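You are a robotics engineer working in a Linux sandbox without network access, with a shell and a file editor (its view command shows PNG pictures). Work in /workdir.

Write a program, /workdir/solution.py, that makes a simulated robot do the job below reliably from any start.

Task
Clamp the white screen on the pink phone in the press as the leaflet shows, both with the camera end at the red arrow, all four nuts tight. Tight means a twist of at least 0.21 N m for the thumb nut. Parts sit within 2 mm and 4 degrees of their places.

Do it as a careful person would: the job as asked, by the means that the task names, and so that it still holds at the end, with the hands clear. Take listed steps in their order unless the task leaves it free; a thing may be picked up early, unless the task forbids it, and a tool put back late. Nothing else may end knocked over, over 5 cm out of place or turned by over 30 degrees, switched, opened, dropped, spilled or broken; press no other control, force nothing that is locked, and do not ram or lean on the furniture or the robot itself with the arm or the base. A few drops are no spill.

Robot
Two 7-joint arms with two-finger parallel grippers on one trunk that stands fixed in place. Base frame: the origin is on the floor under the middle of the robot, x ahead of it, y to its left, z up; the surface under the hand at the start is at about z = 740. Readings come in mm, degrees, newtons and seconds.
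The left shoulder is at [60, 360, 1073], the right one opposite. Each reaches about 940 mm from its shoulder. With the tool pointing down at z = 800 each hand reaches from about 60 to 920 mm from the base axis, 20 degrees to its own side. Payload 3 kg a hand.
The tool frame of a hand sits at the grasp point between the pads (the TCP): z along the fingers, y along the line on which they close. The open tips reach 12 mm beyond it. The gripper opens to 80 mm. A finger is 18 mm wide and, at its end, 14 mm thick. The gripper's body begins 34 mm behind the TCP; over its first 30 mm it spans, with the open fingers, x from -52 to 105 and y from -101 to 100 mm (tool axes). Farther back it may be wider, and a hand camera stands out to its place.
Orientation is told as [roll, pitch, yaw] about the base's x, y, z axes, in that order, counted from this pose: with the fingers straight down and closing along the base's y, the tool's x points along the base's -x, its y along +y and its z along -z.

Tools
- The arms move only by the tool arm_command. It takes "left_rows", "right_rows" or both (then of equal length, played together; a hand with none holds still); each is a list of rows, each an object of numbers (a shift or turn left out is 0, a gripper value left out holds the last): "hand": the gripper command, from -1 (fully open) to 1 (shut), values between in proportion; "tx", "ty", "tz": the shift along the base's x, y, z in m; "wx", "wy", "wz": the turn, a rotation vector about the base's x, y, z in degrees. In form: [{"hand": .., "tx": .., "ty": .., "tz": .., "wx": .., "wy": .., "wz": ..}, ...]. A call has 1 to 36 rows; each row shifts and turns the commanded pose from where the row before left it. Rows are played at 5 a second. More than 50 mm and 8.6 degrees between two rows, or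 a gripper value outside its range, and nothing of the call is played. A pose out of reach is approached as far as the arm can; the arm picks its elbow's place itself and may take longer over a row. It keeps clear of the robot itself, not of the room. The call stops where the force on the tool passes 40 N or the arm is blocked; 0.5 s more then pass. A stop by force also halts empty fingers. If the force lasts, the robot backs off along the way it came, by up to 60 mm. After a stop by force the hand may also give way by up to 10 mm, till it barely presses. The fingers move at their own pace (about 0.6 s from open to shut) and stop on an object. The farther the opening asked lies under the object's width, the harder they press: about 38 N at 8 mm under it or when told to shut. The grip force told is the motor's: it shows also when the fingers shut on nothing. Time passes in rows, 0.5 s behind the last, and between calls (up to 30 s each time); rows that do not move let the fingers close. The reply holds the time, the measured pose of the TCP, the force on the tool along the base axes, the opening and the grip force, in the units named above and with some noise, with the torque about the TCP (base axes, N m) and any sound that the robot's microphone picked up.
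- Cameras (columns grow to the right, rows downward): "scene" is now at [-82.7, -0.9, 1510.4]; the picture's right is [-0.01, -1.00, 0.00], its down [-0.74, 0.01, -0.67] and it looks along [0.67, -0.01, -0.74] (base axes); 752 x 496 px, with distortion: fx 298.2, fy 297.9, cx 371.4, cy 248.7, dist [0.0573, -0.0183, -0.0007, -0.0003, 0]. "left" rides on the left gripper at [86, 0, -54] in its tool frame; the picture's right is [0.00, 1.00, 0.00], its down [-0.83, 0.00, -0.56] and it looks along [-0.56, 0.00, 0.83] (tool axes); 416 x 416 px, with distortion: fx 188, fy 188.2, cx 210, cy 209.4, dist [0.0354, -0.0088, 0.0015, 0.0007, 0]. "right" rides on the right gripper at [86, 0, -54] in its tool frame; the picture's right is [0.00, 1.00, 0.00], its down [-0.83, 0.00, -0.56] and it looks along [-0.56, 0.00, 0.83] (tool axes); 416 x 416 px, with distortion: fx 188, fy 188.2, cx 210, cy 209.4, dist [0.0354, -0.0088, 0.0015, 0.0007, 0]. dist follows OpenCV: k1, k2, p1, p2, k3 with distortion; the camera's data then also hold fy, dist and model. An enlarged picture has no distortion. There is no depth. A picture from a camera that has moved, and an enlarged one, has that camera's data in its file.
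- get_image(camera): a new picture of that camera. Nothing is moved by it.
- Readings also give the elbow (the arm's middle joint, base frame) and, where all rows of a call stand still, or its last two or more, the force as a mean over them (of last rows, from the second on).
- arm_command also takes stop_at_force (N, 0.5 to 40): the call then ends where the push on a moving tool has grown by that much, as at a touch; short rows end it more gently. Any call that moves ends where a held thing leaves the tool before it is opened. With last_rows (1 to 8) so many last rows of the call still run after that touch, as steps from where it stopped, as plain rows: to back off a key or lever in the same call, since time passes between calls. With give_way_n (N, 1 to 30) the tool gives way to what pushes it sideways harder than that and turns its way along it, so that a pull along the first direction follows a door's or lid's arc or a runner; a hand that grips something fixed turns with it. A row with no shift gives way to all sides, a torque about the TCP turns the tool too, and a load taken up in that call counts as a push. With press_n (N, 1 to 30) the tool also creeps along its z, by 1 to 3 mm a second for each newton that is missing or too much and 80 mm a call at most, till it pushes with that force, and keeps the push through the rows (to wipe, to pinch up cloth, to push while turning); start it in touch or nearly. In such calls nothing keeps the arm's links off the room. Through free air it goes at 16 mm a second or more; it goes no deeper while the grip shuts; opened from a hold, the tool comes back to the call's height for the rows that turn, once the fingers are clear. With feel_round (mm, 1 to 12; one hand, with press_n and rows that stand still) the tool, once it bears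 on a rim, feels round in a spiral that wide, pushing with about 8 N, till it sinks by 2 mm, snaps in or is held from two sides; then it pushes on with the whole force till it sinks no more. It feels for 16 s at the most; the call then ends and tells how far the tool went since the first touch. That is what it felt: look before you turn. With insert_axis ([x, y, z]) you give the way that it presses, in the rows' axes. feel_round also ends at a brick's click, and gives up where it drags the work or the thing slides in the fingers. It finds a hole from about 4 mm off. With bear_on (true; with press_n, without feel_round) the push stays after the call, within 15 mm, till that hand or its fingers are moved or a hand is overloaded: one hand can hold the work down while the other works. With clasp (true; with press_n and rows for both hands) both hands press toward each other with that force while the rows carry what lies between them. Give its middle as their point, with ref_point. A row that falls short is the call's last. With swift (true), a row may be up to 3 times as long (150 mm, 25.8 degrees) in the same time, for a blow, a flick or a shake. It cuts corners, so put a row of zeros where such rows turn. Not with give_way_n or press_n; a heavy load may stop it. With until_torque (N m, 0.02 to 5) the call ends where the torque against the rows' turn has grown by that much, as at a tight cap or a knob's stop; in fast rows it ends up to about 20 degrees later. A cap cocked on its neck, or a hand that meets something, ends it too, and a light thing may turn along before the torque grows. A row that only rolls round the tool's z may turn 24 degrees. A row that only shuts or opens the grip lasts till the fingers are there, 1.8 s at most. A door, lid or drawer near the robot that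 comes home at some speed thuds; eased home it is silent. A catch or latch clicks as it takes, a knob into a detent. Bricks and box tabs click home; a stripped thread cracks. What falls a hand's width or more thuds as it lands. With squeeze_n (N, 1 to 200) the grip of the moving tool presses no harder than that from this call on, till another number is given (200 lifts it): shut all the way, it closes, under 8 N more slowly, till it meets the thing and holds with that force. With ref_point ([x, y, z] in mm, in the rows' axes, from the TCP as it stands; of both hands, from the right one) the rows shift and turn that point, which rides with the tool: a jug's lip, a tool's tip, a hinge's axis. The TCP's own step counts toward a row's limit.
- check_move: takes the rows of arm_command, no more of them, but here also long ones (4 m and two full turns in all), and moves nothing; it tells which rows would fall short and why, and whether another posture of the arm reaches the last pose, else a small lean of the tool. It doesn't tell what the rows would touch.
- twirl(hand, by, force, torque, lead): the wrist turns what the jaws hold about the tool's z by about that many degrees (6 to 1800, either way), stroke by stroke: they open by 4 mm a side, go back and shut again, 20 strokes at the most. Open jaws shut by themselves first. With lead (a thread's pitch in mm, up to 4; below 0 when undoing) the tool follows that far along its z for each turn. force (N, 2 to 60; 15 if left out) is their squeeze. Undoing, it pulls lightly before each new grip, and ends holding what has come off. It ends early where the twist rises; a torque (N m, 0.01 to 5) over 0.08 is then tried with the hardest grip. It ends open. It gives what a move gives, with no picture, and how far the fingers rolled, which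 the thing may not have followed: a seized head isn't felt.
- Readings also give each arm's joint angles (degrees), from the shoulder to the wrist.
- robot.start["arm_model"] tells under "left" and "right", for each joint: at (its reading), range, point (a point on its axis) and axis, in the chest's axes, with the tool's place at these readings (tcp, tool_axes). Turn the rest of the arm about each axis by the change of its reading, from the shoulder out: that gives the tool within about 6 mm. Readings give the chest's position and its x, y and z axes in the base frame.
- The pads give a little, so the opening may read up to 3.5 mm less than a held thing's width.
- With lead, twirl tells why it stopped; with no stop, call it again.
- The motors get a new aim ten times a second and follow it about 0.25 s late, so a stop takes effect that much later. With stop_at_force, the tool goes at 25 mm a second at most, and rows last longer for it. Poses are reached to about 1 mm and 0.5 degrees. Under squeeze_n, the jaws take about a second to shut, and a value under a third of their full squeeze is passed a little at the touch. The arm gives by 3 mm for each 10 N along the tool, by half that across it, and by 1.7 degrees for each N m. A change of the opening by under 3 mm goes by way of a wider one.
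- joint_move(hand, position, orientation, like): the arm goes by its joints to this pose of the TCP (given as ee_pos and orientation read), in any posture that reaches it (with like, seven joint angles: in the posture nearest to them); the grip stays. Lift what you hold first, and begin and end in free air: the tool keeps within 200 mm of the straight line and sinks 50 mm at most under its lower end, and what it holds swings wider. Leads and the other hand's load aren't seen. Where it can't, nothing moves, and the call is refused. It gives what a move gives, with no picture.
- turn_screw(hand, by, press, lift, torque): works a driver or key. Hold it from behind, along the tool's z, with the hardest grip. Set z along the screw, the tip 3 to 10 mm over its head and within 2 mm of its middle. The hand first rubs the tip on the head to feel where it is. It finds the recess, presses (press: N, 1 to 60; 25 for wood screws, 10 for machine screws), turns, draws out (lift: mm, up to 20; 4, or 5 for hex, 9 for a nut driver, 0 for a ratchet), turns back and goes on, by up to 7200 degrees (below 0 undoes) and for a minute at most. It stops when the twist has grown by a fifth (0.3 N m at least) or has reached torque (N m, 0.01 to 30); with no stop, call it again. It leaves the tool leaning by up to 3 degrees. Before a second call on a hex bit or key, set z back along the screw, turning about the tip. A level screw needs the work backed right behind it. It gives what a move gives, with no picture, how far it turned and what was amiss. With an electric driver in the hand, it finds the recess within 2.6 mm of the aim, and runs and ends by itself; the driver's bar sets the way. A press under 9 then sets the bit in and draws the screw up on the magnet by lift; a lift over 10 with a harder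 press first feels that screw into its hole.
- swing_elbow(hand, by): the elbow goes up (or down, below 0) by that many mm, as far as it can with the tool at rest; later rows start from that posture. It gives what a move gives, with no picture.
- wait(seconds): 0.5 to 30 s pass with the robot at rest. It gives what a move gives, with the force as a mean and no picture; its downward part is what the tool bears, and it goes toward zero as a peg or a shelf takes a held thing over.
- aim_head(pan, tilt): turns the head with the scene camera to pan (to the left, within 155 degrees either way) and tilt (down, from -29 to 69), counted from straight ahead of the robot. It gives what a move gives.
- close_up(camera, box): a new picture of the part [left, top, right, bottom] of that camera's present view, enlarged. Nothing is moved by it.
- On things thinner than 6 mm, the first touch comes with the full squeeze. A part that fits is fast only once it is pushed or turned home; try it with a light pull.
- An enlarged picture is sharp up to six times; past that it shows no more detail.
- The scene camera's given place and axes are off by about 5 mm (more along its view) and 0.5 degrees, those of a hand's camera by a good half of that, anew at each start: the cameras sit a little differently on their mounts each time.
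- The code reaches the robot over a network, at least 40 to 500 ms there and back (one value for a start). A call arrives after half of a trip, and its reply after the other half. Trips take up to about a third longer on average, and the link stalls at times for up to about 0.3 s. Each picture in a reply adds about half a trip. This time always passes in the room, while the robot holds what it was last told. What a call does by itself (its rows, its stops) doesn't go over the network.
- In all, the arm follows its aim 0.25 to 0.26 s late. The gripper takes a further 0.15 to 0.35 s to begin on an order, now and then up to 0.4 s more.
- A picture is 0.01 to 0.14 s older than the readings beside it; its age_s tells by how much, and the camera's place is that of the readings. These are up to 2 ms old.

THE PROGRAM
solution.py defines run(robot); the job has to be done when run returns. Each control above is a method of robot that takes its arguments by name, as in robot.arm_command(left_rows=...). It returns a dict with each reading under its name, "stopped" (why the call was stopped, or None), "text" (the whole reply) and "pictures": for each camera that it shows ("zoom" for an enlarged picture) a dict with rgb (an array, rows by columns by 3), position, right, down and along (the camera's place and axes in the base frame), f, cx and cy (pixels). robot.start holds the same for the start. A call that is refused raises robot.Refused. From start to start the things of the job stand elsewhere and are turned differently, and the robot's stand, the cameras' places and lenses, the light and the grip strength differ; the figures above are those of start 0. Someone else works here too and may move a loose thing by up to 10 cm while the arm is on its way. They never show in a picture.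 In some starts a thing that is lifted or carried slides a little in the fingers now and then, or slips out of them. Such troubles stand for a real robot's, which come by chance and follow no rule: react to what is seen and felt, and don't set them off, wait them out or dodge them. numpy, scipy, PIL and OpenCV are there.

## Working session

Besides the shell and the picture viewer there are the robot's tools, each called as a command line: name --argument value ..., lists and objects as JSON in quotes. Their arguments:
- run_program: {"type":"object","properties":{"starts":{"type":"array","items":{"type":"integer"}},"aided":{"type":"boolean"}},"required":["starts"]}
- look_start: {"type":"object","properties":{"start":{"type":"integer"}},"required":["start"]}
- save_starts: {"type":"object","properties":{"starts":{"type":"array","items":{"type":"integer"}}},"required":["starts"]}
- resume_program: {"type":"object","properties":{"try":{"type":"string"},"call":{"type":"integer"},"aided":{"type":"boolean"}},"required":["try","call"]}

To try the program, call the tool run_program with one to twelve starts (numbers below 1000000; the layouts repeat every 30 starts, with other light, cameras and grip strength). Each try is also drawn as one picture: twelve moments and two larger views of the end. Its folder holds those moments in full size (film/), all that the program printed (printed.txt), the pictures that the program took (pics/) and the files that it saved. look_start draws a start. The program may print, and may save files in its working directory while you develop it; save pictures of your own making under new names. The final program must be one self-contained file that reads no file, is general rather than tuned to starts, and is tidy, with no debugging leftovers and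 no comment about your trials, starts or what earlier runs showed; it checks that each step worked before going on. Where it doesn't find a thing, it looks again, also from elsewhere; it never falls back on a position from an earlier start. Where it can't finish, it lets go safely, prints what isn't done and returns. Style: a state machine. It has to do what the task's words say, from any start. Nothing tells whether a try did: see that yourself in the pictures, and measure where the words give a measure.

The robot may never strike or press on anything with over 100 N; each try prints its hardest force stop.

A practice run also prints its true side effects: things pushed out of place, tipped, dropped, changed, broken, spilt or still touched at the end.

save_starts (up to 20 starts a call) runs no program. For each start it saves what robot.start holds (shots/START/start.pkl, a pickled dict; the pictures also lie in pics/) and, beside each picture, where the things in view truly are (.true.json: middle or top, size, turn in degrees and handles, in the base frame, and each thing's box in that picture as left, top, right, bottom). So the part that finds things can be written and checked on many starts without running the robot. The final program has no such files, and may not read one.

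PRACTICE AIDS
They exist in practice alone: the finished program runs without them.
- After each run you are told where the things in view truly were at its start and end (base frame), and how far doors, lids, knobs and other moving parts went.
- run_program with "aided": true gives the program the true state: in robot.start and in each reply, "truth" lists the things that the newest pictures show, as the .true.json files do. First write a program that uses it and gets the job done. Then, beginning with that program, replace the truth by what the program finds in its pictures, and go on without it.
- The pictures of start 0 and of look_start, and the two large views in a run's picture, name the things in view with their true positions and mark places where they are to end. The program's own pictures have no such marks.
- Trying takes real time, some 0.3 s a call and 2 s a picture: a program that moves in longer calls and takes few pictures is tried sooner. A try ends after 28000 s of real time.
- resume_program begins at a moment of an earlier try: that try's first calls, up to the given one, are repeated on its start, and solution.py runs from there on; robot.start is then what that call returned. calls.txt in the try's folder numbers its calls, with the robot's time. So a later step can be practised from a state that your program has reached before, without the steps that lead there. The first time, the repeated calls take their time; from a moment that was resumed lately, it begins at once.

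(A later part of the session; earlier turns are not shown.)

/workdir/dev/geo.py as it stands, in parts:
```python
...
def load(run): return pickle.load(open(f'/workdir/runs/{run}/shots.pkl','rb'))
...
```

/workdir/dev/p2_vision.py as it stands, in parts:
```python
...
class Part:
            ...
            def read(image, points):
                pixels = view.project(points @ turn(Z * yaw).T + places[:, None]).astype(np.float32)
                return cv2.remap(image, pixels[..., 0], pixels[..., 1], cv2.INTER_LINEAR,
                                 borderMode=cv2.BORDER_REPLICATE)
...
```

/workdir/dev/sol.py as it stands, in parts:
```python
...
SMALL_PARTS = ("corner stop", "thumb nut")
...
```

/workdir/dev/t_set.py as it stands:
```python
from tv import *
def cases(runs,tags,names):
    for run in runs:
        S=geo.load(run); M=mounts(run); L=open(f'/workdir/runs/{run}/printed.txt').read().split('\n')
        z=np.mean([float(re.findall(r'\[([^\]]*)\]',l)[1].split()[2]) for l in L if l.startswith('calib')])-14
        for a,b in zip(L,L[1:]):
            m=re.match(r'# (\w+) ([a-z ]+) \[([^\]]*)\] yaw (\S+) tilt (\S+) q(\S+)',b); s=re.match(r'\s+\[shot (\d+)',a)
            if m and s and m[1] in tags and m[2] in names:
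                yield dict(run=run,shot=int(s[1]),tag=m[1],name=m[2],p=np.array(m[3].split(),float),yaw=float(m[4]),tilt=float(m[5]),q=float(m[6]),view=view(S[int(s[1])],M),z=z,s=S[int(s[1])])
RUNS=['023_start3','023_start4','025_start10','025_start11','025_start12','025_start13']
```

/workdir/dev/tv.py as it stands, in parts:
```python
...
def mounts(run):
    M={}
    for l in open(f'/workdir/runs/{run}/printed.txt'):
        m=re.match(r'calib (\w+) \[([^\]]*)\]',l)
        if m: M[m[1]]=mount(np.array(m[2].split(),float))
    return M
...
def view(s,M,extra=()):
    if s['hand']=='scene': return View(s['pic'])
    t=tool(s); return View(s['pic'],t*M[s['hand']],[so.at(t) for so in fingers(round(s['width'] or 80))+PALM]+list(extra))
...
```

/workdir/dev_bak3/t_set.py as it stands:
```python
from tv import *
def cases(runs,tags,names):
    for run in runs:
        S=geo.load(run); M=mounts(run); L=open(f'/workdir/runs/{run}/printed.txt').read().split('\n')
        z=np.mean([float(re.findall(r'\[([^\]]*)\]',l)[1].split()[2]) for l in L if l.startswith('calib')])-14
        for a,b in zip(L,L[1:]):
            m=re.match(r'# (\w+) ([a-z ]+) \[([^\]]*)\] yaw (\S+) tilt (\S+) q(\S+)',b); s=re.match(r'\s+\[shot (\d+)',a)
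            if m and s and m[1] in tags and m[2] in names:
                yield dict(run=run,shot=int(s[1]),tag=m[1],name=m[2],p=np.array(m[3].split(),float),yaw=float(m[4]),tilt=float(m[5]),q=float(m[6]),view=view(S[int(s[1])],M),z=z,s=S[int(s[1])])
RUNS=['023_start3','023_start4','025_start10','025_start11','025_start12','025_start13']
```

run_program --starts '[12,1,7,11]' --aided true

```text
start 12: the program ran to its end; ended at 1750 s after 911 calls; force stops 0; side effects: none; picture: runs/029_start12/film.png
truly, at the start (base frame, mm): corner stop middle [588.0, 52.0, 755.0], turned 84.0 degrees; corner stop middle [483.0, -113.0, 755.0], turned 71.0 degrees; corner stop middle [541.0, 20.0, 755.0], turned 140.0 degrees; corner stop middle [456.0, -27.0, 755.0], turned 120.0 degrees; black rubber pad middle [562.0, 191.0, 757.0], turned -93.0 degrees; pink phone body middle [662.0, 186.0, 759.0], turned -93.0 degrees; white phone screen middle [762.0, 180.0, 756.0], turned -93.0 degrees; red rubber pad middle [525.0, -225.0, 757.0], turned -95.0 degrees; pressure plate middle [620.0, -233.0, 760.0], turned -95.0 degrees; clamp bar middle [695.0, -240.0, 760.0], turned -95.0 degrees; clamp bar middle [749.0, -245.0, 760.0], turned -95.0 degrees; thumb nut middle [517.0, -50.0, 747.0], turned 92.0 degrees; thumb nut middle [613.0, -3.0, 747.0], turned -4.0 degrees; thumb nut middle [617.0, -55.0, 747.0], turned 162.0 degrees; thumb nut middle [566.0, -72.0, 747.0], turned -99.0 degrees; phone parts board middle [662.0, 186.0, 747.0], turned -93.0 degrees
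truly, at the end (base frame, mm): corner stop middle [745.0, 44.0, 764.0], turned 0.0 degrees; corner stop middle [682.0, 44.0, 764.0], turned 90.0 degrees; corner stop middle [745.0, -84.0, 764.0], turned -91.0 degrees; corner stop middle [682.0, -84.0, 764.0], turned 179.0 degrees; black rubber pad middle [714.0, -20.0, 756.0], turned -90.0 degrees; pink phone body middle [713.0, -21.0, 763.0], turned -90.0 degrees; white phone screen middle [714.0, -20.0, 768.0], turned -90.0 degrees; red rubber pad middle [714.0, -21.0, 772.0], turned -90.0 degrees; pressure plate middle [714.0, -20.0, 779.0], turned -90.0 degrees; clamp bar middle [714.0, -49.0, 790.0], turned 0.0 degrees; clamp bar middle [714.0, 9.0, 790.0], turned 0.0 degrees; thumb nut middle [666.0, -50.0, 802.0], turned -42.0 degrees; thumb nut middle [762.0, 10.0, 802.0], turned -44.0 degrees; thumb nut middle [762.0, -50.0, 802.0], turned 136.0 degrees; thumb nut middle [666.0, 10.0, 802.0], turned 179.0 degrees; orange staff t-shirt middle [737.0, -487.0, 765.0]

start 1: the program ran to its end; ended at 1297 s after 450 calls; force stops 0; side effects: none; picture: runs/029_start1/film.png
truly, at the start (base frame, mm): corner stop middle [506.0, -85.0, 755.0], turned 66.0 degrees; corner stop middle [435.0, 44.0, 755.0], turned -43.0 degrees; corner stop middle [401.0, -63.0, 755.0], turned 80.0 degrees; corner stop middle [446.0, -3.0, 755.0], turned 17.0 degrees; black rubber pad middle [459.0, 239.0, 757.0], turned -89.0 degrees; pink phone body middle [559.0, 240.0, 759.0], turned -89.0 degrees; white phone screen middle [659.0, 241.0, 756.0], turned -89.0 degrees; red rubber pad middle [518.0, -203.0, 757.0], turned -90.0 degrees; pressure plate middle [613.0, -203.0, 760.0], turned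 -90.0 degrees; clamp bar middle [688.0, -203.0, 760.0], turned -90.0 degrees; clamp bar middle [743.0, -203.0, 760.0], turned -90.0 degrees; thumb nut middle [466.0, 93.0, 747.0], turned -75.0 degrees; thumb nut middle [562.0, 97.0, 747.0], turned -68.0 degrees; thumb nut middle [504.0, -6.0, 747.0], turned -79.0 degrees; thumb nut middle [564.0, 7.0, 747.0], turned -87.0 degrees; phone parts board middle [559.0, 240.0, 747.0], turned -89.0 degrees
truly, at the end (base frame, mm): corner stop middle [634.0, 94.0, 765.0], turned 90.0 degrees; corner stop middle [696.0, -34.0, 764.0], turned -90.0 degrees; corner stop middle [634.0, -34.0, 764.0], turned -180.0 degrees; corner stop middle [696.0, 94.0, 764.0], turned 0.0 degrees; black rubber pad middle [664.0, 30.0, 756.0], turned -90.0 degrees; pink phone body middle [666.0, 29.0, 763.0], turned -90.0 degrees; white phone screen middle [665.0, 30.0, 768.0], turned -90.0 degrees; red rubber pad middle [665.0, 31.0, 772.0], turned -90.0 degrees; pressure plate middle [665.0, 29.0, 779.0], turned -90.0 degrees; clamp bar middle [665.0, 60.0, 790.0], turned -180.0 degrees; clamp bar middle [713.0, -116.0, 751.0], turned -156.0 degrees; thumb nut middle [466.0, 93.0, 747.0], turned -75.0 degrees; thumb nut middle [562.0, 97.0, 747.0], turned -68.0 degrees; thumb nut middle [504.0, -6.0, 747.0], turned -79.0 degrees; thumb nut middle [564.0, 7.0, 747.0], turned -87.0 degrees; orange staff t-shirt middle [687.0, -437.0, 765.0]

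start 7: the program ran to its end; ended at 1467 s after 413 calls; force stops 0; side effects: none; picture: runs/029_start7/film.png
truly, at the start (base frame, mm): corner stop middle [436.0, -148.0, 755.0], turned -76.0 degrees; corner stop middle [543.0, 16.0, 755.0], turned -34.0 degrees; corner stop middle [410.0, -50.0, 755.0], turned 139.0 degrees; corner stop middle [477.0, -122.0, 755.0], turned -82.0 degrees; black rubber pad middle [476.0, 141.0, 757.0], turned -88.0 degrees; pink phone body middle [576.0, 144.0, 759.0], turned -88.0 degrees; white phone screen middle [676.0, 147.0, 756.0], turned -88.0 degrees; red rubber pad middle [463.0, -292.0, 757.0], turned -85.0 degrees; pressure plate middle [558.0, -283.0, 760.0], turned -85.0 degrees; clamp bar middle [632.0, -277.0, 760.0], turned -85.0 degrees; clamp bar middle [687.0, -272.0, 760.0], turned -85.0 degrees; thumb nut middle [443.0, 3.0, 747.0], turned 107.0 degrees; thumb nut middle [536.0, -78.0, 747.0], turned -113.0 degrees; thumb nut middle [464.0, -66.0, 747.0], turned -5.0 degrees; thumb nut middle [560.0, -156.0, 747.0], turned -68.0 degrees; press parts board middle [563.0, -283.0, 747.0], turned -85.0 degrees
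truly, at the end (base frame, mm): corner stop middle [696.0, -134.0, 764.0], turned -90.0 degrees; corner stop middle [634.0, -6.0, 764.0], turned 90.0 degrees; corner stop middle [634.0, -134.0, 764.0], turned -180.0 degrees; corner stop middle [696.0, -6.0, 764.0], turned 0.0 degrees; black rubber pad middle [647.0, -46.0, 777.0], turned -95.0 degrees; pink phone body middle [576.0, 144.0, 759.0], turned -88.0 degrees; white phone screen middle [676.0, 147.0, 756.0], turned -88.0 degrees; red rubber pad middle [463.0, -292.0, 757.0], turned -85.0 degrees; pressure plate middle [558.0, -283.0, 760.0], turned -85.0 degrees; clamp bar middle [632.0, -277.0, 760.0], turned -85.0 degrees; clamp bar middle [687.0, -272.0, 760.0], turned -85.0 degrees; thumb nut middle [443.0, 3.0, 747.0], turned 107.0 degrees; thumb nut middle [536.0, -78.0, 747.0], turned -113.0 degrees; thumb nut middle [464.0, -66.0, 747.0], turned -5.0 degrees; thumb nut middle [560.0, -156.0, 747.0], turned -68.0 degrees; press parts board middle [563.0, -283.0, 747.0], turned -85.0 degrees

start 11: the program ran to its end; ended at 630 s after 264 calls; force stops 0; side effects: sp stop0 on the floor; picture: runs/029_start11/film.png
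truly, at the start (base frame, mm): corner stop middle [395.0, -55.0, 755.0], turned -93.0 degrees; corner stop middle [411.0, -133.0, 755.0], turned 95.0 degrees; corner stop middle [481.0, -21.0, 755.0], turned 171.0 degrees; corner stop middle [434.0, -188.0, 755.0], turned 107.0 degrees; black rubber pad middle [420.0, 86.0, 757.0], turned -91.0 degrees; pink phone body middle [520.0, 85.0, 759.0], turned -91.0 degrees; white phone screen middle [620.0, 84.0, 756.0], turned -91.0 degrees; red rubber pad middle [474.0, -331.0, 757.0], turned -88.0 degrees; pressure plate middle [569.0, -328.0, 760.0], turned -88.0 degrees; clamp bar middle [644.0, -325.0, 760.0], turned -88.0 degrees; clamp bar middle [699.0, -324.0, 760.0], turned -88.0 degrees; thumb nut middle [442.0, -63.0, 747.0], turned -1.0 degrees; thumb nut middle [496.0, -72.0, 747.0], turned -134.0 degrees; thumb nut middle [386.0, -221.0, 747.0], turned 95.0 degrees; thumb nut middle [506.0, -210.0, 747.0], turned 149.0 degrees; phone parts board middle [520.0, 85.0, 747.0], turned -91.0 degrees
truly, at the end (base frame, mm): corner stop middle [514.0, -53.0, 10.0], turned -108.0 degrees; corner stop middle [645.0, -55.0, 764.0], turned 1.0 degrees; corner stop middle [584.0, -184.0, 764.0], turned -180.0 degrees; corner stop middle [583.0, -56.0, 764.0], turned 90.0 degrees; black rubber pad middle [420.0, 86.0, 757.0], turned -91.0 degrees; pink phone body middle [520.0, 85.0, 759.0], turned -91.0 degrees; white phone screen middle [620.0, 84.0, 756.0], turned -91.0 degrees; red rubber pad middle [474.0, -331.0, 757.0], turned -88.0 degrees; pressure plate middle [569.0, -328.0, 760.0], turned -88.0 degrees; clamp bar middle [644.0, -325.0, 760.0], turned -88.0 degrees; clamp bar middle [699.0, -324.0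, 760.0], turned -88.0 degrees; thumb nut middle [442.0, -63.0, 747.0], turned -1.0 degrees; thumb nut middle [496.0, -72.0, 747.0], turned -134.0 degrees; thumb nut middle [386.0, -221.0, 747.0], turned 95.0 degrees; thumb nut middle [506.0, -210.0, 747.0], turned 149.0 degrees; press parts board middle [574.0, -327.0, 747.0], turned -88.0 degrees
```

```bash
cd /workdir/runs; grep -E '^X' 029_start12/printed.txt | sed 's/stopped in row \([0-9]*\) (right hand): the torque grew.*| tool/STOP\1 | tool/' | cut -c1-620; grep -E '^(Setback|Not|The|setb)' 029_start12/printed.txt
```

```text
X 0 open | tool 0.0 Tz 0.0 still 0.02 0.0 w 36.7 0.0 nut 146.0
X 0 undone | tool 45.0 Tz -0.03 still 0.02 -0.02 w 25.4 21.0 nut 157.0
X 0 sweep -0.01: -0.09:158.0 0.0: 0.06:151.0 0.14:146.0 0.14:145.0 0.19:143.0 0.28:143.0 0.15:142.0 0.12:142.0 0.19:142.0 0.12:142.0 0.15:141.0 0.09:141.0 0.11:141.0 0.15:141.0 0.09: 0.13:141.0 0.0: 0.03:141.0 0.01: -0.07:141.0 0.05: -0.02:141.0 -0.07: 0.0:141.0 -0.08: -0.06:141.0 0.05: 0.14:141.0 0.19:141.0 0.3:140.0 0.22:140.0 0.14:140.0 0.13:140.0 0.14:140.0 0.09: 0.18:139.0 0.1: 0.1:139.0 0.04: 0.12:139.0 0.04: 0.04:139.0 0.0:
X 0 36 1.5 5 None | tool -8.4 Tz -0.07 still -0.07 -0.14 w 26.6 21.5 nut 139.0
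X 0 36 1.5 5 None | tool -8.0 Tz -0.03 still -0.02 -0.01 w 27.0 20.7 nut 139.0
X 0 60 4 5 None | tool -31.9 Tz 0.16 still 0.19 0.12 w 27.2 20.3 nut 138.0
X 0 60 8 5 None | tool -32.2 Tz 0.08 still 0.09 0.13 w 27.1 20.5 nut 138.0
X 0 60 8 5 None | tool -32.2 Tz 0.07 still 0.06 0.09 w 26.9 20.4 nut 138.0
X 0 70 23.5 5 None | tool -42.6 Tz -0.03 still -0.05 0.03 w 27.3 21.1 nut 138.0
X 0 proof [-0.03, 0.16, 0.23, 0.19, 0.13, 0.27, 0.2, 0.11, 0.14, 0.15, 0.11, 0.05, 0.07, 0.04, -0.06, 0.11] 136.0
X 1 open | tool -0.5 Tz 0.02 still 0.03 -0.01 w 36.3 0.1 nut -172.0
X 1 undone | tool 44.6 Tz -0.01 still 0.01 0.0 w 27.1 21.3 nut -127.0
X 1 sweep 0.01: -0.01:-138.0 0.0: 0.03:-149.0 0.01: 0.01:-156.0 0.04: 0.02:-160.0 0.05: 0.05:-164.0 0.07: 0.07:-168.0 0.1: 0.2:-172.0 0.17:-174.0 0.13:-175.0
X 1366.3 None ['fingers rolled: 120.0']
X 1 twirl 0.25 | tool 19.4 Tz 0.0 still -0.04 0.01 w 41.5 0.0 nut -176.0
X 1396.7 the twist at the wrist rose to the torque asked for ['fingers rolled: 111.0', 'stopped: the twist at the wrist rose to the torque asked for']
X 1 twirl 0.3 | tool 26.3 Tz -0.02 still 0.03 0.0 w 41.5 0.0 nut -177.0
X 1420.1 None ['fingers rolled: 120.0']
X 1 twirl 0.3 | tool 26.0 Tz 0.02 still -0.01 0.03 w 40.6 0.1 nut -177.0
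X 1442.5 None ['fingers rolled: 120.0']
X 1 twirl 0.4 | tool 25.6 Tz 0.0 still 0.01 0.01 w 39.7 0.0 nut -177.0
X 1 proof [-0.05, -0.09, -0.08, -0.01, 0.0, 0.07, 0.19, 0.19, 0.12, 0.13, 0.15, 0.18, 0.19, 0.16, 0.2, 0.21] 179.0
X 2 open | tool 0.0 Tz -0.04 still 0.03 0.04 w 36.3 0.1 nut -38.0
X 2 undone | tool 44.8 Tz -0.01 still 0.02 -0.01 w 25.4 21.2 nut -23.0
X 2 sweep 0.02: -0.03:-26.0 -0.06: 0.01:-26.0 0.05: 0.09:-33.0 0.11:-34.0 0.21:-36.0 0.11:-37.0
X 2 45 3 0.3 STOP3 | tool 28.3 Tz -0.2 still -0.02 -0.04 w 25.5 20.9 nut -39.0
X 2 45 3 0.3 STOP3 | tool 27.6 Tz -0.09 still -0.07 -0.01 w 25.5 20.8 nut -40.0
X 2 45 3 0.3 STOP4 | tool 26.7 Tz -0.27 still -0.01 0.04 w 25.2 21.1 nut -41.0
X 2 45 3 0.4 None | tool -13.3 Tz -0.12 still -0.11 -0.06 w 26.0 21.4 nut -42.0
X 2 45 3 0.4 None | tool -13.5 Tz -0.05 still -0.09 -0.08 w 26.3 21.6 nut -42.0
X 2 proof [-0.1, -0.11, 0.05, 0.28, 0.29, 0.22, 0.14, 0.23, 0.16, 0.18, 0.17, 0.2, 0.12, 0.08, 0.13, 0.12] -44.0
X 3 open | tool -0.2 Tz -0.01 still -0.02 0.02 w 36.4 0.1 nut -34.0
X 3 undone | tool 44.8 Tz -0.04 still -0.03 0.01 w 26.7 21.1 nut 12.0
X 3 sweep -0.03: 0.02:0.0 0.01: -0.01:-10.0 0.03: 0.04:-17.0 0.06: 0.08:-21.0 0.04: 0.11:-25.0 0.06: 0.09:-28.0 0.11:-29.0 0.13:-29.0
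X 3 64 8 0.3 STOP8 | tool -18.1 Tz 0.17 still 0.18 0.19 w 26.1 21.1 nut -37.0
X 3 64 8 0.3 None | tool -32.7 Tz 0.06 still 0.06 0.01 w 27.4 20.9 nut -38.0
X 3 64 8 0.3 STOP2 | tool 27.6 Tz 0.16 still 0.11 0.14 w 25.5 21.1 nut -39.0
X 3 64 8 0.4 None | tool -32.9 Tz 0.07 still 0.0 0.14 w 26.8 20.9 nut -40.0
X 3 64 8 0.4 None | tool -33.1 Tz 0.06 still 0.05 -0.04 w 27.1 21.3 nut -40.0
X 3 proof [-0.23, 0.19, 0.22, 0.21, 0.14, 0.14, 0.08, 0.13, 0.21, 0.12, 0.07, 0.1, -0.02, 0.05, 0.04, 0.1] -42.0
The screen is clamped and all four nuts are tight.
setbacks 0
```

```bash
cd /workdir/runs; for s in 11 7; do echo S$s; grep -E '^(Setback|Not|The|setb|Trace|  File|[A-Za-z]*Error|# (FORCED|truth|found2|plan))' 029_start$s/printed.txt | cut -c1-150 | uniq -c | cut -c5- | tail -n 34; done
```

```text
S11
  1 # plan right corner stop [ 433. -189.  740.] cost 0.73 wrist 9 lean [ 0. -0.  0.] seat [ 64. -31.  -5.] rest None
  1 Setback in APPROACH: the corner stop is not where it was
  1 # found2 corner stop [ 495.3 -111.9  740.3] yaw 111.5 tilt 0.8 q0.86
  1 # truth [([411.0, -133.0, 755.0], 95.0, 0), ([497.0, -113.0, 756.0], 111.0, 0)] | middle [ 495.3 -111.7  756.1]
  1 # plan right corner stop [480. -20. 740.] cost 0.0 wrist -44 lean [ 0. -0.  0.] seat [ 64. -31.  -5.] rest None
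  1 # plan right corner stop [393. -55. 740.] cost 0.22 wrist -134 lean [ 0. -0.  0.] seat [64. 31. -5.] rest None
  1 # plan left corner stop [394. -56. 740.] cost 0.89 wrist -131 lean [ 0. -0.  0.] seat [-64.  31.  -5.] rest None
  1 # FORCED DROP corner stop [457. -54. 861.] press frame [ -67. -156.  108.]
  1 Setback in CARRY: the left hand did not get where it was sent (the held thing left the tool)
  1 # truth [([514.0, -53.0, 10.0], -108.0, 90), ([411.0, -133.0, 755.0], 95.0, 0), ([497.0, -113.0, 756.0], 111.0, 0)] | middle None
  1 # plan left corner stop [ 409. -134.  740.] cost 1.38 wrist 59 lean [ 0. -0.  0.] seat [-64.  31.  -5.] rest None
  1 # plan left corner stop [ 495. -112.  740.] cost 2.44 wrist -21 lean [ 4. -9.  0.] seat [-64. -31.  -5.] rest None
  1 # truth [([514.0, -53.0, 10.0], -108.0, 90), ([645.0, -55.0, 764.0], 1.0, 0), ([584.0, -184.0, 764.0], -180.0, 0), ([583.0, -56.0, 764.0], 90.0, 0)] |
  1 # truth [([514.0, -53.0, 10.0], -108.0, 90)] | middle None
  6 # truth [] | middle None
  1 Setback in SEARCH: no corner stop is in sight
  1 # truth [([514.0, -53.0, 10.0], -108.0, 90), ([645.0, -55.0, 764.0], 1.0, 0), ([584.0, -184.0, 764.0], -180.0, 0), ([583.0, -56.0, 764.0], 90.0, 0)] |
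  1 # truth [([514.0, -53.0, 10.0], -108.0, 90)] | middle None
  6 # truth [] | middle None
  1 Setback in SEARCH: no corner stop is in sight
  1 # truth [([514.0, -53.0, 10.0], -108.0, 90), ([645.0, -55.0, 764.0], 1.0, 0), ([584.0, -184.0, 764.0], -180.0, 0), ([583.0, -56.0, 764.0], 90.0, 0)] |
  1 # truth [([514.0, -53.0, 10.0], -108.0, 90)] | middle None
  6 # truth [] | middle None
  1 Setback in SEARCH: no corner stop is in sight
  1 Not done: 1 x corner stop not fitted, 1 x black pad not fitted, 1 x phone not fitted, 1 x screen not fitted, 1 x red pad not fitted, 1 x pressure plat
  1 setbacks 11
S7
  1 # truth [] | middle [677.6 167.7 742.2]
  1 Setback in CHOOSE: no hand has room and reach to take the black pad to its seat
  1 # truth [] | middle None
  1 # found2 black pad [645.1 -46.  774.3] yaw 84.8 tilt 47.1 q0.93
  1 # truth [([647.0, -46.0, 777.0], -95.0, 47)] | middle [646.9 -46.1 776. ]
  1 Setback in CHOOSE: no hand has room and reach to take the black pad to its seat
  2 # truth [([647.0, -46.0, 777.0], -95.0, 47)] | middle None
  1 # truth [] | middle None
  1 # found2 black pad [665.3 165.  762.9] yaw -89.1 tilt 7.7 q0.74
  1 # truth [] | middle [665.7 165.  765.4]
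  1 # plan left black pad [665. 165. 763.] cost 9.93 wrist -71 lean [-0.  8.  0.] seat [0. 0. 0.] rest None
  1 Setback in APPROACH: the black pad is not where it was
  1 # found2 black pad [676.2 169.  739.7] yaw -89.3 tilt 0.0 q0.63
  1 # truth [] | middle [676.2 169.  742.2]
  1 Setback in CHOOSE: no hand has room and reach to take the black pad to its seat
  1 # truth [] | middle None
  1 # truth [([647.0, -46.0, 777.0], -95.0, 47)] | middle None
  1 # truth [] | middle None
  1 # found2 black pad [666.  164.8 762.1] yaw -89.1 tilt 7.6 q0.76
  1 # truth [] | middle [666.3 164.9 764.5]
  1 # plan left black pad [666. 165. 762.] cost 12.23 wrist -71 lean [-0.  8.  0.] seat [0. 0. 0.] rest None
  1 Setback in APPROACH: the black pad is not where it was
  1 # found2 black pad [676.  168.7 739.7] yaw -88.9 tilt 0.0 q0.63
  1 # truth [] | middle [676.  168.7 742.2]
  1 Setback in CHOOSE: no hand has room and reach to take the black pad to its seat
  1 # truth [] | middle None
  1 # truth [([647.0, -46.0, 777.0], -95.0, 47)] | middle None
  1 # truth [] | middle None
  1 # found2 black pad [678.  162.2 756.3] yaw 92.2 tilt 2.6 q0.74
  1 # truth [] | middle [677.9 162.2 758.8]
  1 # plan left black pad [678. 162. 756.] cost 11.61 wrist -70 lean [-0.  0.  0.] seat [0. 0. 0.] rest None
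  1 Setback in APPROACH: the black pad is not where it was
  1 Not done: 1 x black pad not fitted, 1 x phone not fitted, 1 x screen not fitted, 1 x red pad not fitted, 1 x pressure plate not fitted, 2 x clamp bar 
  1 setbacks 12
```

```bash
cd /workdir/runs; ls -d 02[0-2]*; for d in 021* 022*; do echo $d; cut -c1-130 $d/printed.txt | grep -v '^ *$' | head -70; done | head -120
```

```text
020_start2
021_start2
022_start2
021_start2
   arm_c r  829.6 [666.1, -50.5, 812.4] [0.2, 0.3, -145.0] F [0.0, 0.5, -0.4] Tz 0.01 w 36.7 0.0 j7 -161.6  
   arm_c r {'squeeze_n': 15} 831.4 [665.9, -50.2, 812.4] [0.2, 0.3, -145.0] F [0.7, -0.8, 0.2] Tz 0.0 w 27.0 15.6 j7 -161.6  
   arm_c r {'until_torque': 0.1} 838.9 [665.8, -50.9, 811.9] [0.0, 0.0, -24.8] F [0.9, -0.9, 0.2] Tz -0.03 w 25.7 14.5 j7 56.1  
   arm_c r  840.2 [665.8, -50.9, 811.9] [0.0, 0.0, -24.8] F [-0.9, -2.9, -0.2] Tz 0.02 w 25.7 15.5 j7 56.1  
   arm_c r {'squeeze_n': 200} 842.5 [665.8, -50.9, 811.9] [0.0, 0.0, -24.8] F [-0.6, -1.9, -2.4] Tz 0.07 w 25.1 30.8 j7 56.1  
   arm_c r  844.1 [665.8, -51.0, 811.9] [0.0, 0.0, -27.8] F [-1.0, -2.5, -1.5] Tz 0.03 w 25.1 31.2 j7 58.7  
   arm_c r  845.6 [665.7, -51.0, 811.9] [0.0, 0.0, -31.0] F [-0.4, -0.9, -2.4] Tz -0.06 w 25.1 30.8 j7 61.6  
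   arm_c r  847.1 [665.7, -51.0, 811.9] [0.0, 0.0, -33.7] F [-0.1, 0.5, -3.1] Tz 0.07 w 25.1 31.2 j7 64.0  
   arm_c r  848.6 [665.7, -51.1, 811.9] [0.0, 0.0, -36.9] F [-0.5, 0.5, -3.0] Tz 0.03 w 25.1 31.3 j7 66.8  
   arm_c r  850.2 [665.7, -51.1, 811.9] [0.0, 0.0, -39.8] F [0.0, 0.9, -3.2] Tz 0.05 w 25.1 31.2 j7 69.4  
   arm_c r  851.7 [665.7, -51.1, 811.8] [0.0, 0.0, -42.9] F [0.4, -2.9, -3.4] Tz 0.05 w 25.1 31.2 j7 72.1  
   arm_c r  853.2 [665.6, -51.1, 811.8] [0.0, 0.0, -45.6] F [-3.8, -4.1, -0.6] Tz 0.11 w 25.1 31.4 j7 74.5  
   arm_c r  854.8 [665.6, -51.1, 811.8] [0.0, 0.1, -48.6] F [0.0, -2.6, -3.1] Tz 0.12 w 25.1 31.3 j7 77.1  
   arm_c r  856.3 [665.6, -51.1, 811.9] [-0.2, 0.1, -51.5] F [-3.0, -4.9, -0.7] Tz 0.09 w 25.2 31.9 j7 79.7  
   arm_c r  857.9 [665.6, -51.1, 811.9] [-0.2, 0.1, -54.3] F [-0.7, -4.8, -3.2] Tz 0.12 w 25.2 31.2 j7 82.1  
   arm_c r  859.4 [665.9, -51.0, 812.1] [-0.2, -0.1, -57.6] F [-4.6, -4.1, -2.3] Tz 0.19 w 25.2 31.3 j7 85.1  
   arm_c r  860.9 [665.9, -51.0, 812.2] [-0.2, 0.1, -60.3] F [-4.5, -5.5, -2.0] Tz 0.2 w 25.2 30.9 j7 87.4  
   arm_c r  862.5 [665.9, -51.0, 812.3] [-0.4, 0.0, -63.2] F [-4.8, -6.1, -1.0] Tz 0.41 w 25.2 30.9 j7 90.0  
   arm_c r  864.0 [665.9, -51.0, 812.4] [-0.3, 0.1, -66.2] F [-5.4, -4.9, -0.3] Tz 0.39 w 25.2 31.5 j7 92.5  
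   arm_c r  866.8 [665.8, -50.9, 812.6] [-0.2, 0.1, -66.4] F [-3.1, -3.5, -3.3] Tz 0.1 w 25.2 31.3 j7 92.7  
   arm_c r  870.1 [665.6, -50.9, 810.5] [-0.2, 0.1, -66.7] F [-0.4, 0.6, 0.1] Tz 0.01 w 36.3 0.1 j7 93.0  
   arm_c r  871.8 [665.7, -50.8, 810.7] [-0.1, 0.1, -66.7] F [0.4, -0.5, -0.2] Tz 0.01 w 36.3 0.1 j7 93.0  
   arm_c r  873.3 [665.7, -50.8, 810.7] [-0.1, 0.1, -66.5] F [-1.5, -0.8, 2.9] Tz 0.2 w 25.5 31.7 j7 92.8  
   arm_c r  874.8 [665.7, -50.8, 810.8] [-0.3, 0.0, -67.3] F [-2.5, -2.6, -3.0] Tz 0.31 w 25.5 32.3 j7 93.6  
   arm_c r  876.4 [665.7, -50.9, 810.9] [0.0, -0.1, -68.3] F [-4.6, -1.5, -1.0] Tz 0.42 w 25.3 31.6 j7 94.6  
   arm_c r  877.9 [665.7, -50.9, 810.9] [0.0, 0.2, -69.3] F [-5.1, -1.8, -2.1] Tz 0.48 w 25.5 32.6 j7 95.2  
   arm_c r  880.3 [665.7, -50.9, 811.0] [0.0, 0.2, -69.0] F [0.1, 0.0, 0.4] Tz -0.05 w 36.4 0.0 j7 94.9  
022_start2
0 -145.0 Tz [0.01] None w 36.7 [(803.0, 46.0)] ['size', 'tilt', 'foot_top_z']
fast None 15.0 Tz [-0.03] None w 25.5 [(803.0, -143.0)] 
slow stopped in row 32 (right hand): the torque grew by the amount asked; the commanded pose is now the measured one -47.2 Tz [-0.
open -46.9 Tz [0.03] None w 36.5 [(802.0, 155.0)] 
shut -16.8 Tz [0.07] None w 26.9 [(802.0, 155.0)] 
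until stopped in row 12 (right hand): the torque grew by the amount asked; the commanded pose is now the measured one -27.7 Tz [0.
open -27.7 Tz [0.0] None w 36.7 [(802.0, 145.0)] 
shut 2.4 Tz [0.01] None w 26.9 [(802.0, 145.0)] 
until stopped in row 17 (right hand): the torque grew by the amount asked; the commanded pose is now the measured one -12.9 Tz [-0
open -12.9 Tz [-0.01] None w 36.3 [(802.0, 144.0)] 
shut 17.4 Tz [0.06] None w 26.6 [(802.0, 144.0)] 
until None -17.9 Tz [0.36] None w 25.3 [(802.0, 141.0)] 
open -18.1 Tz [-0.04] None w 36.6 [(802.0, 141.0)] 
shut 41.4 Tz [-0.19] None w 26.8 [(802.0, 141.0)] 
step 38.4 Tz [-0.04] None w 26.4 [(802.0, 141.0)] 
step 35.4 Tz [-0.02] None w 26.3 [(802.0, 141.0)] 
step 32.2 Tz [-0.05] None w 25.5 [(802.0, 141.0)] 
step 29.6 Tz [0.19] None w 25.4 [(802.0, 141.0)] 
step 26.9 Tz [0.42] None w 25.4 [(802.0, 140.0)] 
step 24.2 Tz [0.28] None w 25.4 [(802.0, 138.0)] 
step 21.2 Tz [0.61] None w 25.4 [(802.0, 136.0)] 
step 18.0 Tz [0.56] None w 25.9 [(802.0, 135.0)] 
step 14.9 Tz [0.32] None w 26.2 [(802.0, 134.0)] 
step 12.1 Tz [0.43] None w 26.5 [(802.0, 134.0)] 
step 8.9 Tz [0.36] None w 26.7 [(802.0, 134.0)] 
step 5.8 Tz [0.35] None w 26.8 [(802.0, 134.0)] 
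open 5.2 Tz [0.0] None w 36.8 [(802.0, 134.0)] 
```

```bash
cd /workdir/runs; for r in 023_start3 023_start4 025_start10 025_start13; do echo $r $(grep -m1 "squeeze_n': 200" $r/printed.txt | sed 's/.* w //' | cut -d' ' -f1-2); grep '# twists' $r/printed.txt | cut -c10-140 | head -6; done; for r in 0*/printed.txt; do g=$(grep -m3 "squeeze_n': 200" $r | tail -1| sed 's/.* w //' | cut -d' ' -f2); [ -n "$g" ] && echo -n "${r%/*}:$g "; done
```

```text
023_start3 19.2 34.2
[0.22, 0.3, 0.29, 0.35, 0.11, 0.29, 0.15, 0.24, 0.23, 0.13, 0.14, 0.05, -0.04, -0.05, -0.1, -0.08, -0.09, 0.12, 0.26, 0.32]  
[0.19, 0.4, 0.34, 0.49]  
[0.11, 0.15, 0.15, 0.07, 0.0, 0.13, -0.01, 0.02, -0.03, -0.12, -0.02, 0.07, 0.19, 0.28, 0.1, 0.31, 0.31, 0.3]  
[0.12, 0.19, 0.2, 0.26, 0.31, 0.41, 0.45]  
023_start4 19.5 23.2
[0.21, 0.34, 0.34, 0.31]  
[0.38, 0.39, 0.31]  
[0.14, 0.13, 0.07, 0.04, -0.03, 0.0, -0.1, -0.14, -0.03, 0.26, 0.26, 0.42, 0.26, 0.34, 0.35]  
[0.17, 0.2, 0.31, 0.32, 0.31]  
025_start10 19.3 22.9
[0.16, 0.15, 0.17, 0.19, 0.17, 0.29, 0.31, 0.28, 0.2, 0.24, 0.2, 0.19, 0.16, 0.21, 0.1, 0.11, 0.11, 0.06, 0.14, 0.04]  
[0.33, 0.37, 0.31]  
[0.12, 0.17, 0.15, 0.19, 0.2, 0.28, 0.26, 0.32, 0.23, 0.23, 0.21, 0.19, 0.23, 0.21, 0.16, 0.16, 0.15, 0.09, 0.12, 0.08]  
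[0.37, 0.32, 0.21, 0.29, 0.25, 0.15, 0.21, 0.12, 0.0, 0.12, 0.09, 0.02, 0.05, 0.01, 0.04, -0.12, -0.05, -0.11, -0.09, -0.17]  
[0.39, 0.26, 0.32, 0.25, 0.17, 0.22, 0.19, 0.22, 0.2, 0.0, -0.01, 0.08, 0.03, 0.08, -0.08, -0.02, -0.01, -0.06, -0.04, -0.04]  
[]  
025_start13 19.7 31.6
[0.19, 0.18, 0.33, 0.38, 0.42]  
[0.29, 0.31, 0.35, 0.16, 0.23, 0.23, 0.16, 0.11, 0.14, 0.11, 0.11, 0.11, 0.09, 0.05, -0.11, -0.14, -0.11, -0.16, -0.13, -0.11]  
[0.25, 0.46, 0.35, 0.29, 0.44]  
[0.35, 0.35, 0.51]  
[0.12, 0.2, 0.25, 0.23, 0.28, 0.33, 0.25, 0.12, 0.19, 0.09, 0.05, -0.01, 0.14, -0.02, 0.06, 0.0, -0.05, -0.05, -0.09, 0.0]  
[0.33, 0.35, 0.32]  
019_start0:38.0 020_start2:32.3 021_start2:30.8 023_start3:34.2 023_start4:23.1 024_start5:31.8 024_start6:35.0 025_start10:22.7 025_start11:21.7 025_start12:20.8 025_start13:32.2 028_start11:22.1 028_start12:20.6 029_start1:38.6 029_start11:21.8 029_start12:21.0 029_start7:37.0 
```

```bash
cd /workdir/runs; for s in 1; do echo S$s; grep -E '^(Setback|Not|The|setb|Trace|  File|[A-Za-z]*Error|# (FORCED|truth|found2|plan))' 029_start$s/printed.txt | grep -v 'truth \[\] | middle None' | cut -c1-140 | uniq | sed -n 1,62p; done; echo S7;  grep -E '^(Setback|Not|The|setb|Trace|  File|[A-Za-z]*Error|# (FORCED|truth|found2))' 029_start7/printed.txt | cut -c1-140 | head -14
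```

```text
S1
# plan left corner stop [444.  -4. 740.] cost 0.7 wrist -30 lean [ 0. -0.  0.] seat [-64.  31.  -5.] rest None
# plan left corner stop [504. -86. 740.] cost 0.0 wrist -68 lean [ 0. -0.  0.] seat [-64. -31.  -5.] rest None
# plan right corner stop [433.  44. 740.] cost 0.71 wrist -90 lean [ 0. -0.  0.] seat [64. 31. -5.] rest None
# plan right corner stop [399. -63. 740.] cost 0.29 wrist 51 lean [ 0. -0.  0.] seat [ 64. -31.  -5.] rest None
# plan left black pad [457. 240. 755.] cost 4.11 wrist -73 lean [ 0. -0.  0.] seat [0. 0. 0.] rest None
# plan left phone [558. 242. 755.] cost 2.93 wrist -76 lean [ 0. -0.  0.] seat [0. 0. 5.] rest None
# FORCED DROP phone [622. 115. 863.] press frame [-85. -43. 109.]
Setback in CARRY: the left hand did not get where it was sent (the held thing left the tool)
# found2 phone [599.5 142.2 756.6] yaw -102.8 tilt 2.7 q0.93
# truth [([599.0, 142.0, 760.0], -103.0, 2)] | middle [599.3 142.2 760.6]
# plan left phone [599. 142. 757.] cost 5.27 wrist -81 lean [-0.  0.  0.] seat [0. 0. 5.] rest None
# plan right phone [599. 142. 755.] cost 4.4 wrist -34 lean [ 0. -0.  0.] seat [0. 0. 5.] rest None
# plan left screen [660. 243. 755.] cost 3.86 wrist -79 lean [ 0. -0.  0.] seat [ 0.  0. 13.] rest None
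# FORCED DROP screen [665.  77. 863.] press frame [-47.  -0. 109.]
Setback in CARRY: the left hand did not get where it was sent (the held thing left the tool)
# found2 screen [664.7 133.5 768.1] yaw -72.2 tilt 19.3 q0.79
# truth [([664.0, 134.0, 769.0], -72.0, 19)] | middle [664.5 134.  769.5]
# plan left screen [665. 133. 768.] cost 7.1 wrist -51 lean [-19.  -6.   0.] seat [ 0.  0. 13.] rest None
# plan left red pad [ 516. -205.  755.] cost 3.55 wrist -39 lean [ 0. -0.  0.] seat [ 0.  0. 16.] rest None
# FORCED DROP red pad [598. -77. 863.] press frame [107. -66. 109.]
Setback in CARRY: the left hand did not get where it was sent (the held thing left the tool)
# found2 red pad [ 567.8 -113.6  755.1] yaw 81.9 tilt 18.0 q0.88
# truth [([567.0, -113.0, 758.0], -98.0, 17)] | middle [ 567.2 -113.1  757.5]
# plan left red pad [ 568. -114.  755.] cost 6.01 wrist -51 lean [-11. -15.   0.] seat [ 0.  0. 16.] rest None
# plan right pressure plate [ 612. -205.  755.] cost 4.7 wrist -74 lean [-10.   0.   0.] seat [ 0.  0. 21.] rest None
# plan right clamp bar [ 688. -204.  755.] cost 3.86 wrist -76 lean [-10.   0.   0.] seat [-30.   0.  31.] rest None
# FORCED DROP clamp bar [ 681. -121.  863.] press frame [151.  16. 109.]
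Setback in CARRY: the right hand did not get where it was sent (the held thing left the tool)
# found2 clamp bar [ 680.3 -135.5  749.5] yaw -47.1 tilt 12.4 q0.91
# truth [([681.0, -134.0, 755.0], -47.0, 168), ([743.0, -203.0, 760.0], -90.0, 0)] | middle [ 680.5 -134.5  754.4]
# plan right clamp bar [ 680. -136.  750.] cost 3.04 wrist -111 lean [-14.   1.   0.] seat [-30.   0.  31.] rest None
# plan right clamp bar [ 743. -204.  755.] cost 7.78 wrist -78 lean [-10.  -8.   0.] seat [30.  0. 31.] rest None
# FORCED DROP clamp bar [671. -14. 863.] press frame [ 44.   6. 109.]
Setback in CARRY: the right hand did not get where it was sent (the held thing left the tool)
# found2 clamp bar [ 713.7 -118.1  747.1] yaw 24.4 tilt 21.2 q0.72
# truth [([665.0, 60.0, 790.0], -180.0, 180), ([713.0, -116.0, 751.0], -156.0, 10)] | middle [ 713.3 -116.3  751.7]
# plan right clamp bar [ 714. -118.  747.] cost 3.72 wrist -6 lean [-0. -0.  0.] seat [30.  0. 31.] rest None
# plan right clamp bar [ 713. -116.  745.] cost 4.13 wrist -4 lean [-0.  0.  0.] seat [30.  0. 31.] rest None
# plan right clamp bar [ 713. -116.  745.] cost 5.77 wrist -184 lean [-0.  0.  0.] seat [30.  0. 31.] rest None
Setback in CHOOSE: no hand has room and reach to take the clamp bar to its seat
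# found2 clamp bar [ 713.  -116.5  745.6] yaw 24.4 tilt 11.3 q0.83
# truth [([713.0, -116.0, 751.0], -156.0, 10)] | middle [ 712.9 -115.6  750.5]
# plan right clamp bar [ 713. -117.  746.] cost 6.03 wrist -5 lean [0. 0. 0.] seat [30.  0. 31.] rest None
# plan right clamp bar [ 713. -116.  745.] cost 7.79 wrist -184 lean [-0. -0.  0.] seat [30.  0. 31.] rest None
Setback in CHOOSE: no hand has room and reach to take the clamp bar to its seat
# found2 clamp bar [ 713.  -116.3  745.2] yaw 24.4 tilt 11.1 q0.88
# truth [([713.0, -116.0, 751.0], -156.0, 10)] | middle [ 712.9 -115.4  750.1]
# plan right clamp bar [ 713. -116.  745.] cost 8.41 wrist -5 lean [-0. -0.  0.] seat [30.  0. 31.] rest None
Setback in CHOOSE: no hand has room and reach to take the clamp bar to its seat
# found2 clamp bar [ 713.  -116.5  745.2] yaw 24.4 tilt 11.0 q0.85
# truth [([713.0, -116.0, 751.0], -156.0, 10)] | middle [ 712.9 -115.5  750.2]
# plan right clamp bar [ 713. -116.  745.] cost 9.67 wrist -185 lean [ 0. -0.  0.] seat [30.  0. 31.] rest None
Setback in CHOOSE: no hand has room and reach to take the clamp bar to its seat
# found2 clamp bar [ 712.9 -116.3  745.5] yaw 24.4 tilt 11.1 q0.89
# truth [([713.0, -116.0, 751.0], -156.0, 10)] | middle [ 712.9 -115.4  750.4]
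# plan right clamp bar [ 713. -116.  745.] cost 10.14 wrist -5 lean [-0. -0.  0.] seat [30.  0. 31.] rest None
Setback in CHOOSE: no hand has room and reach to take the clamp bar to its seat
# found2 clamp bar [ 713.  -116.3  745.4] yaw 24.4 tilt 11.0 q0.84
# truth [([713.0, -116.0, 751.0], -156.0, 10)] | middle [ 712.9 -115.4  750.3]
# plan right clamp bar [ 713. -116.  745.] cost 11.51 wrist -185 lean [ 0. -0.  0.] seat [30.  0. 31.] rest None
Setback in CHOOSE: no hand has room and reach to take the clamp bar to its seat
# found2 clamp bar [ 713.  -116.5  745.3] yaw 24.3 tilt 10.9 q0.89
S7
# FORCED DROP corner stop [ 634. -134.  862.] press frame [ 64. -31. 108.]
Setback in CARRY: the right hand did not get where it was sent (the held thing left the tool)
# found2 corner stop [ 684.5 -168.5  767.5] yaw -73.2 tilt 136.0 q0.88
# truth [([696.0, -134.0, 764.0], -90.0, 0), ([678.0, -177.0, 756.0], -74.0, 137)] | middle [ 677.8 -177.1  756.1]
Setback in GRASP: the fingers met something beside the corner stop
# found2 corner stop [ 660.  -182.6  754.5] yaw 110.3 tilt 105.4 q0.65
# truth [([696.0, -134.0, 764.0], -90.0, 0), ([672.0, -175.0, 757.0], -78.0, 129)] | middle [ 672.5 -173.8  750.3]
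Setback in CHOOSE: no hand has room and reach to take the corner stop to its seat
# found2 corner stop [ 683.6 -170.6  767.3] yaw -77.4 tilt 128.1 q0.92
# truth [([696.0, -134.0, 764.0], -90.0, 0), ([672.0, -175.0, 757.0], -78.0, 129)] | middle [ 672.2 -175.5  757.5]
# FORCED DROP black pad [665. -70. 862.] press frame [ -0.  -1. 108.]
Setback in CARRY: the right hand did not get where it was sent (the held thing left the tool)
# truth [([647.0, -46.0, 777.0], -95.0, 47)] | middle None
# found2 black pad [ 639.2 -221.7  754.7] yaw 4.8 tilt 0.0 q0.69
```

```bash
cd /workdir/runs; n=$(grep -n 'FORCED DROP' 029_start11/printed.txt | head -1| cut -d: -f1); sed -n "$((n-6)),$((n+12))p" 029_start11/printed.txt | cut -c1-150; ls 029_start11/film
```

```text
   arm_c l {'stop_at_force': 7} 237.7 [395.3, -55.8, 769.9] [0.4, -0.1, 176.6] F [-0.5, -0.2, 0.4] Tz 0.02 w 29.7 0.1 j7 -127.4  
   arm_c l {'stop_at_force': 7} 238.7 [394.3, -54.6, 769.2] [-0.1, 0.0, 177.1] F [-0.2, 0.1, -0.5] Tz -0.02 w 29.7 0.1 j7 -126.5  
   arm_c l {'squeeze_n': 200} 240.2 [394.4, -54.6, 769.1] [-0.1, 0.0, 177.1] F [0.1, -0.2, -0.9] Tz 0.06 w 19.4 21.9 j7 -126.5  
   arm_c l  243.4 [394.5, -53.9, 861.0] [-0.1, 0.0, 177.1] F [0.4, 0.6, -0.3] Tz 0.01 w 19.4 22.2 j7 -128.3  
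== carry [337s real, 113 cpu]
   arm_c l  246.2 [457.3, -54.2, 861.2] [-0.1, 0.0, -159.7] F [-0.1, -0.5, -0.2] Tz 0.0 w 0.0 14.8 j7 -112.4  ['heard: thud']
# FORCED DROP corner stop [457. -54. 861.] press frame [ -67. -156.  108.]
Setback in CARRY: the left hand did not get where it was sent (the held thing left the tool)
== recover [338s real, 113 cpu]
   arm_c l  248.1 [457.3, -54.2, 861.1] [-0.1, 0.0, -159.7] F [0.6, 0.5, 0.3] Tz 0.01 w 9.9 0.1 j7 -112.4  
   arm_c l  249.1 [456.3, -54.4, 863.0] [-0.1, 0.1, -159.7] F [-0.5, -0.1, 0.1] Tz -0.02 w 9.9 0.1 j7 -112.3  
== look_nearby [341s real, 113 cpu]
   arm_c l  251.1 [456.3, -54.3, 863.0] [-0.1, 0.1, -159.7] F [1.2, -0.7, 0.1] Tz 0.04 w 79.1 0.0 j7 -112.3  
   arm_c l  254.5 [459.4, -55.0, 904.4] [0.1, 0.3, -89.9] F [-0.5, -0.8, 0.6] Tz 0.01 w 79.1 0.1 j7 -46.0  
  [shot 26]
   arm_c l  258.1 [457.7, -53.9, 904.8] [0.1, -0.2, 180.0] F [0.3, 0.1, -0.1] Tz 0.03 w 79.1 0.1 j7 -131.8  
  [shot 27]
# look_for corner stop [458. -54. 847.]  
# truth [([514.0, -53.0, 10.0], -108.0, 90), ([411.0, -133.0, 755.0], 95.0, 0), ([497.0, -113.0, 756.0], 111.0, 0)] | middle None
00_0s.png
01_29s.png
02_61s.png
03_102s.png
04_136s.png
05_194s.png
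06_246s.png
07_299s.png
08_382s.png
09_451s.png
10_562s.png
11_630s.png
```

```bash
cd /workdir/dev; cat > t_cem.py <<'EOF'
from t_set import *
import ast,time
def drops(runs):
    for run in runs:
        S=geo.load(run); M=mounts(run); L=open(f'/workdir/runs/{run}/printed.txt').read().split('\n'); seen=0
        for i,l in enumerate(L):
            m=re.match(r'# look_for ([a-z ]+) \[([^\]]*)\]',l)
            if m and m[1] not in SMALL_PARTS:
                k=int(re.match(r'\s+\[shot (\d+)',L[i-1])[1]); place=np.array(m[2].split(),float)
                if S[k]['pic']['f']>600: continue
                tl=next((x for x in L[i:i+12] if x.startswith('# truth')),None)
                tr=ast.literal_eval(tl[8:].split(' | ')[0]) if tl else []
                tr=[t for t in tr if not(m[1]=='clamp bar' and (t[0][2]==790 or t[2]==0))]
                if tr: yield run,k,m[1],place,[view(S[j],M) for j in (k-1,k)],tr[0],[S[k-1],S[k]]
if __name__=='__main__':
    D=list(drops(['029_start7','029_start1']))
    for d in D: print(d[0],d[1],d[2],d[3],d[5])
    im=np.vstack([np.hstack([s['pic']['rgb'] for s in d[6]]+[np.zeros((0,),np.uint8).reshape(416,0,3)]*0) for d in (D[0],D[-1])])
    cv2.imwrite('/tmp/a.png',im[...,::-1])
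EOF
python3 t_cem.py
```

```text
029_start7 63 black pad [665. -70. 858.] ([647.0, -46.0, 777.0], -95.0, 47)
029_start7 66 black pad [665. -70. 754.] ([647.0, -46.0, 777.0], -95.0, 47)
029_start7 73 black pad [665. -70. 754.] ([647.0, -46.0, 777.0], -95.0, 47)
029_start7 86 black pad [665. -70. 754.] ([647.0, -46.0, 777.0], -95.0, 47)
029_start7 88 black pad [665. -70. 754.] ([647.0, -46.0, 777.0], -95.0, 47)
029_start7 90 black pad [647. -46. 776.] ([647.0, -46.0, 777.0], -95.0, 47)
029_start7 93 black pad [665. -70. 754.] ([647.0, -46.0, 777.0], -95.0, 47)
029_start7 110 black pad [665. -70. 754.] ([647.0, -46.0, 777.0], -95.0, 47)
029_start7 127 black pad [665. -70. 754.] ([647.0, -46.0, 777.0], -95.0, 47)
029_start1 44 phone [622. 115. 858.] ([599.0, 142.0, 760.0], -103.0, 2)
029_start1 46 phone [622. 115. 858.] ([599.0, 142.0, 760.0], -103.0, 2)
029_start1 57 screen [665.  77. 857.] ([664.0, 134.0, 769.0], -72.0, 19)
029_start1 59 screen [665.  77. 857.] ([664.0, 134.0, 769.0], -72.0, 19)
029_start1 69 red pad [598. -76. 858.] ([567.0, -113.0, 758.0], -98.0, 17)
029_start1 87 clamp bar [ 681. -122.  853.] ([681.0, -134.0, 755.0], -47.0, 168)
029_start1 89 clamp bar [ 681. -122.  853.] ([681.0, -134.0, 755.0], -47.0, 168)
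029_start1 99 clamp bar [670. -14. 853.] ([713.0, -116.0, 751.0], -156.0, 10)
029_start1 101 clamp bar [670. -14. 853.] ([713.0, -116.0, 751.0], -156.0, 10)
029_start1 107 clamp bar [ 711. -116.  747.] ([713.0, -116.0, 751.0], -156.0, 10)
029_start1 113 clamp bar [ 711. -116.  747.] ([713.0, -116.0, 751.0], -156.0, 10)
029_start1 118 clamp bar [ 714. -116.  749.] ([713.0, -116.0, 751.0], -156.0, 10)
029_start1 123 clamp bar [ 711. -117.  747.] ([713.0, -116.0, 751.0], -156.0, 10)
029_start1 128 clamp bar [ 714. -115.  749.] ([713.0, -116.0, 751.0], -156.0, 10)
029_start1 133 clamp bar [ 712. -116.  747.] ([713.0, -116.0, 751.0], -156.0, 10)
029_start1 139 clamp bar [ 711. -117.  747.] ([713.0, -116.0, 751.0], -156.0, 10)
```

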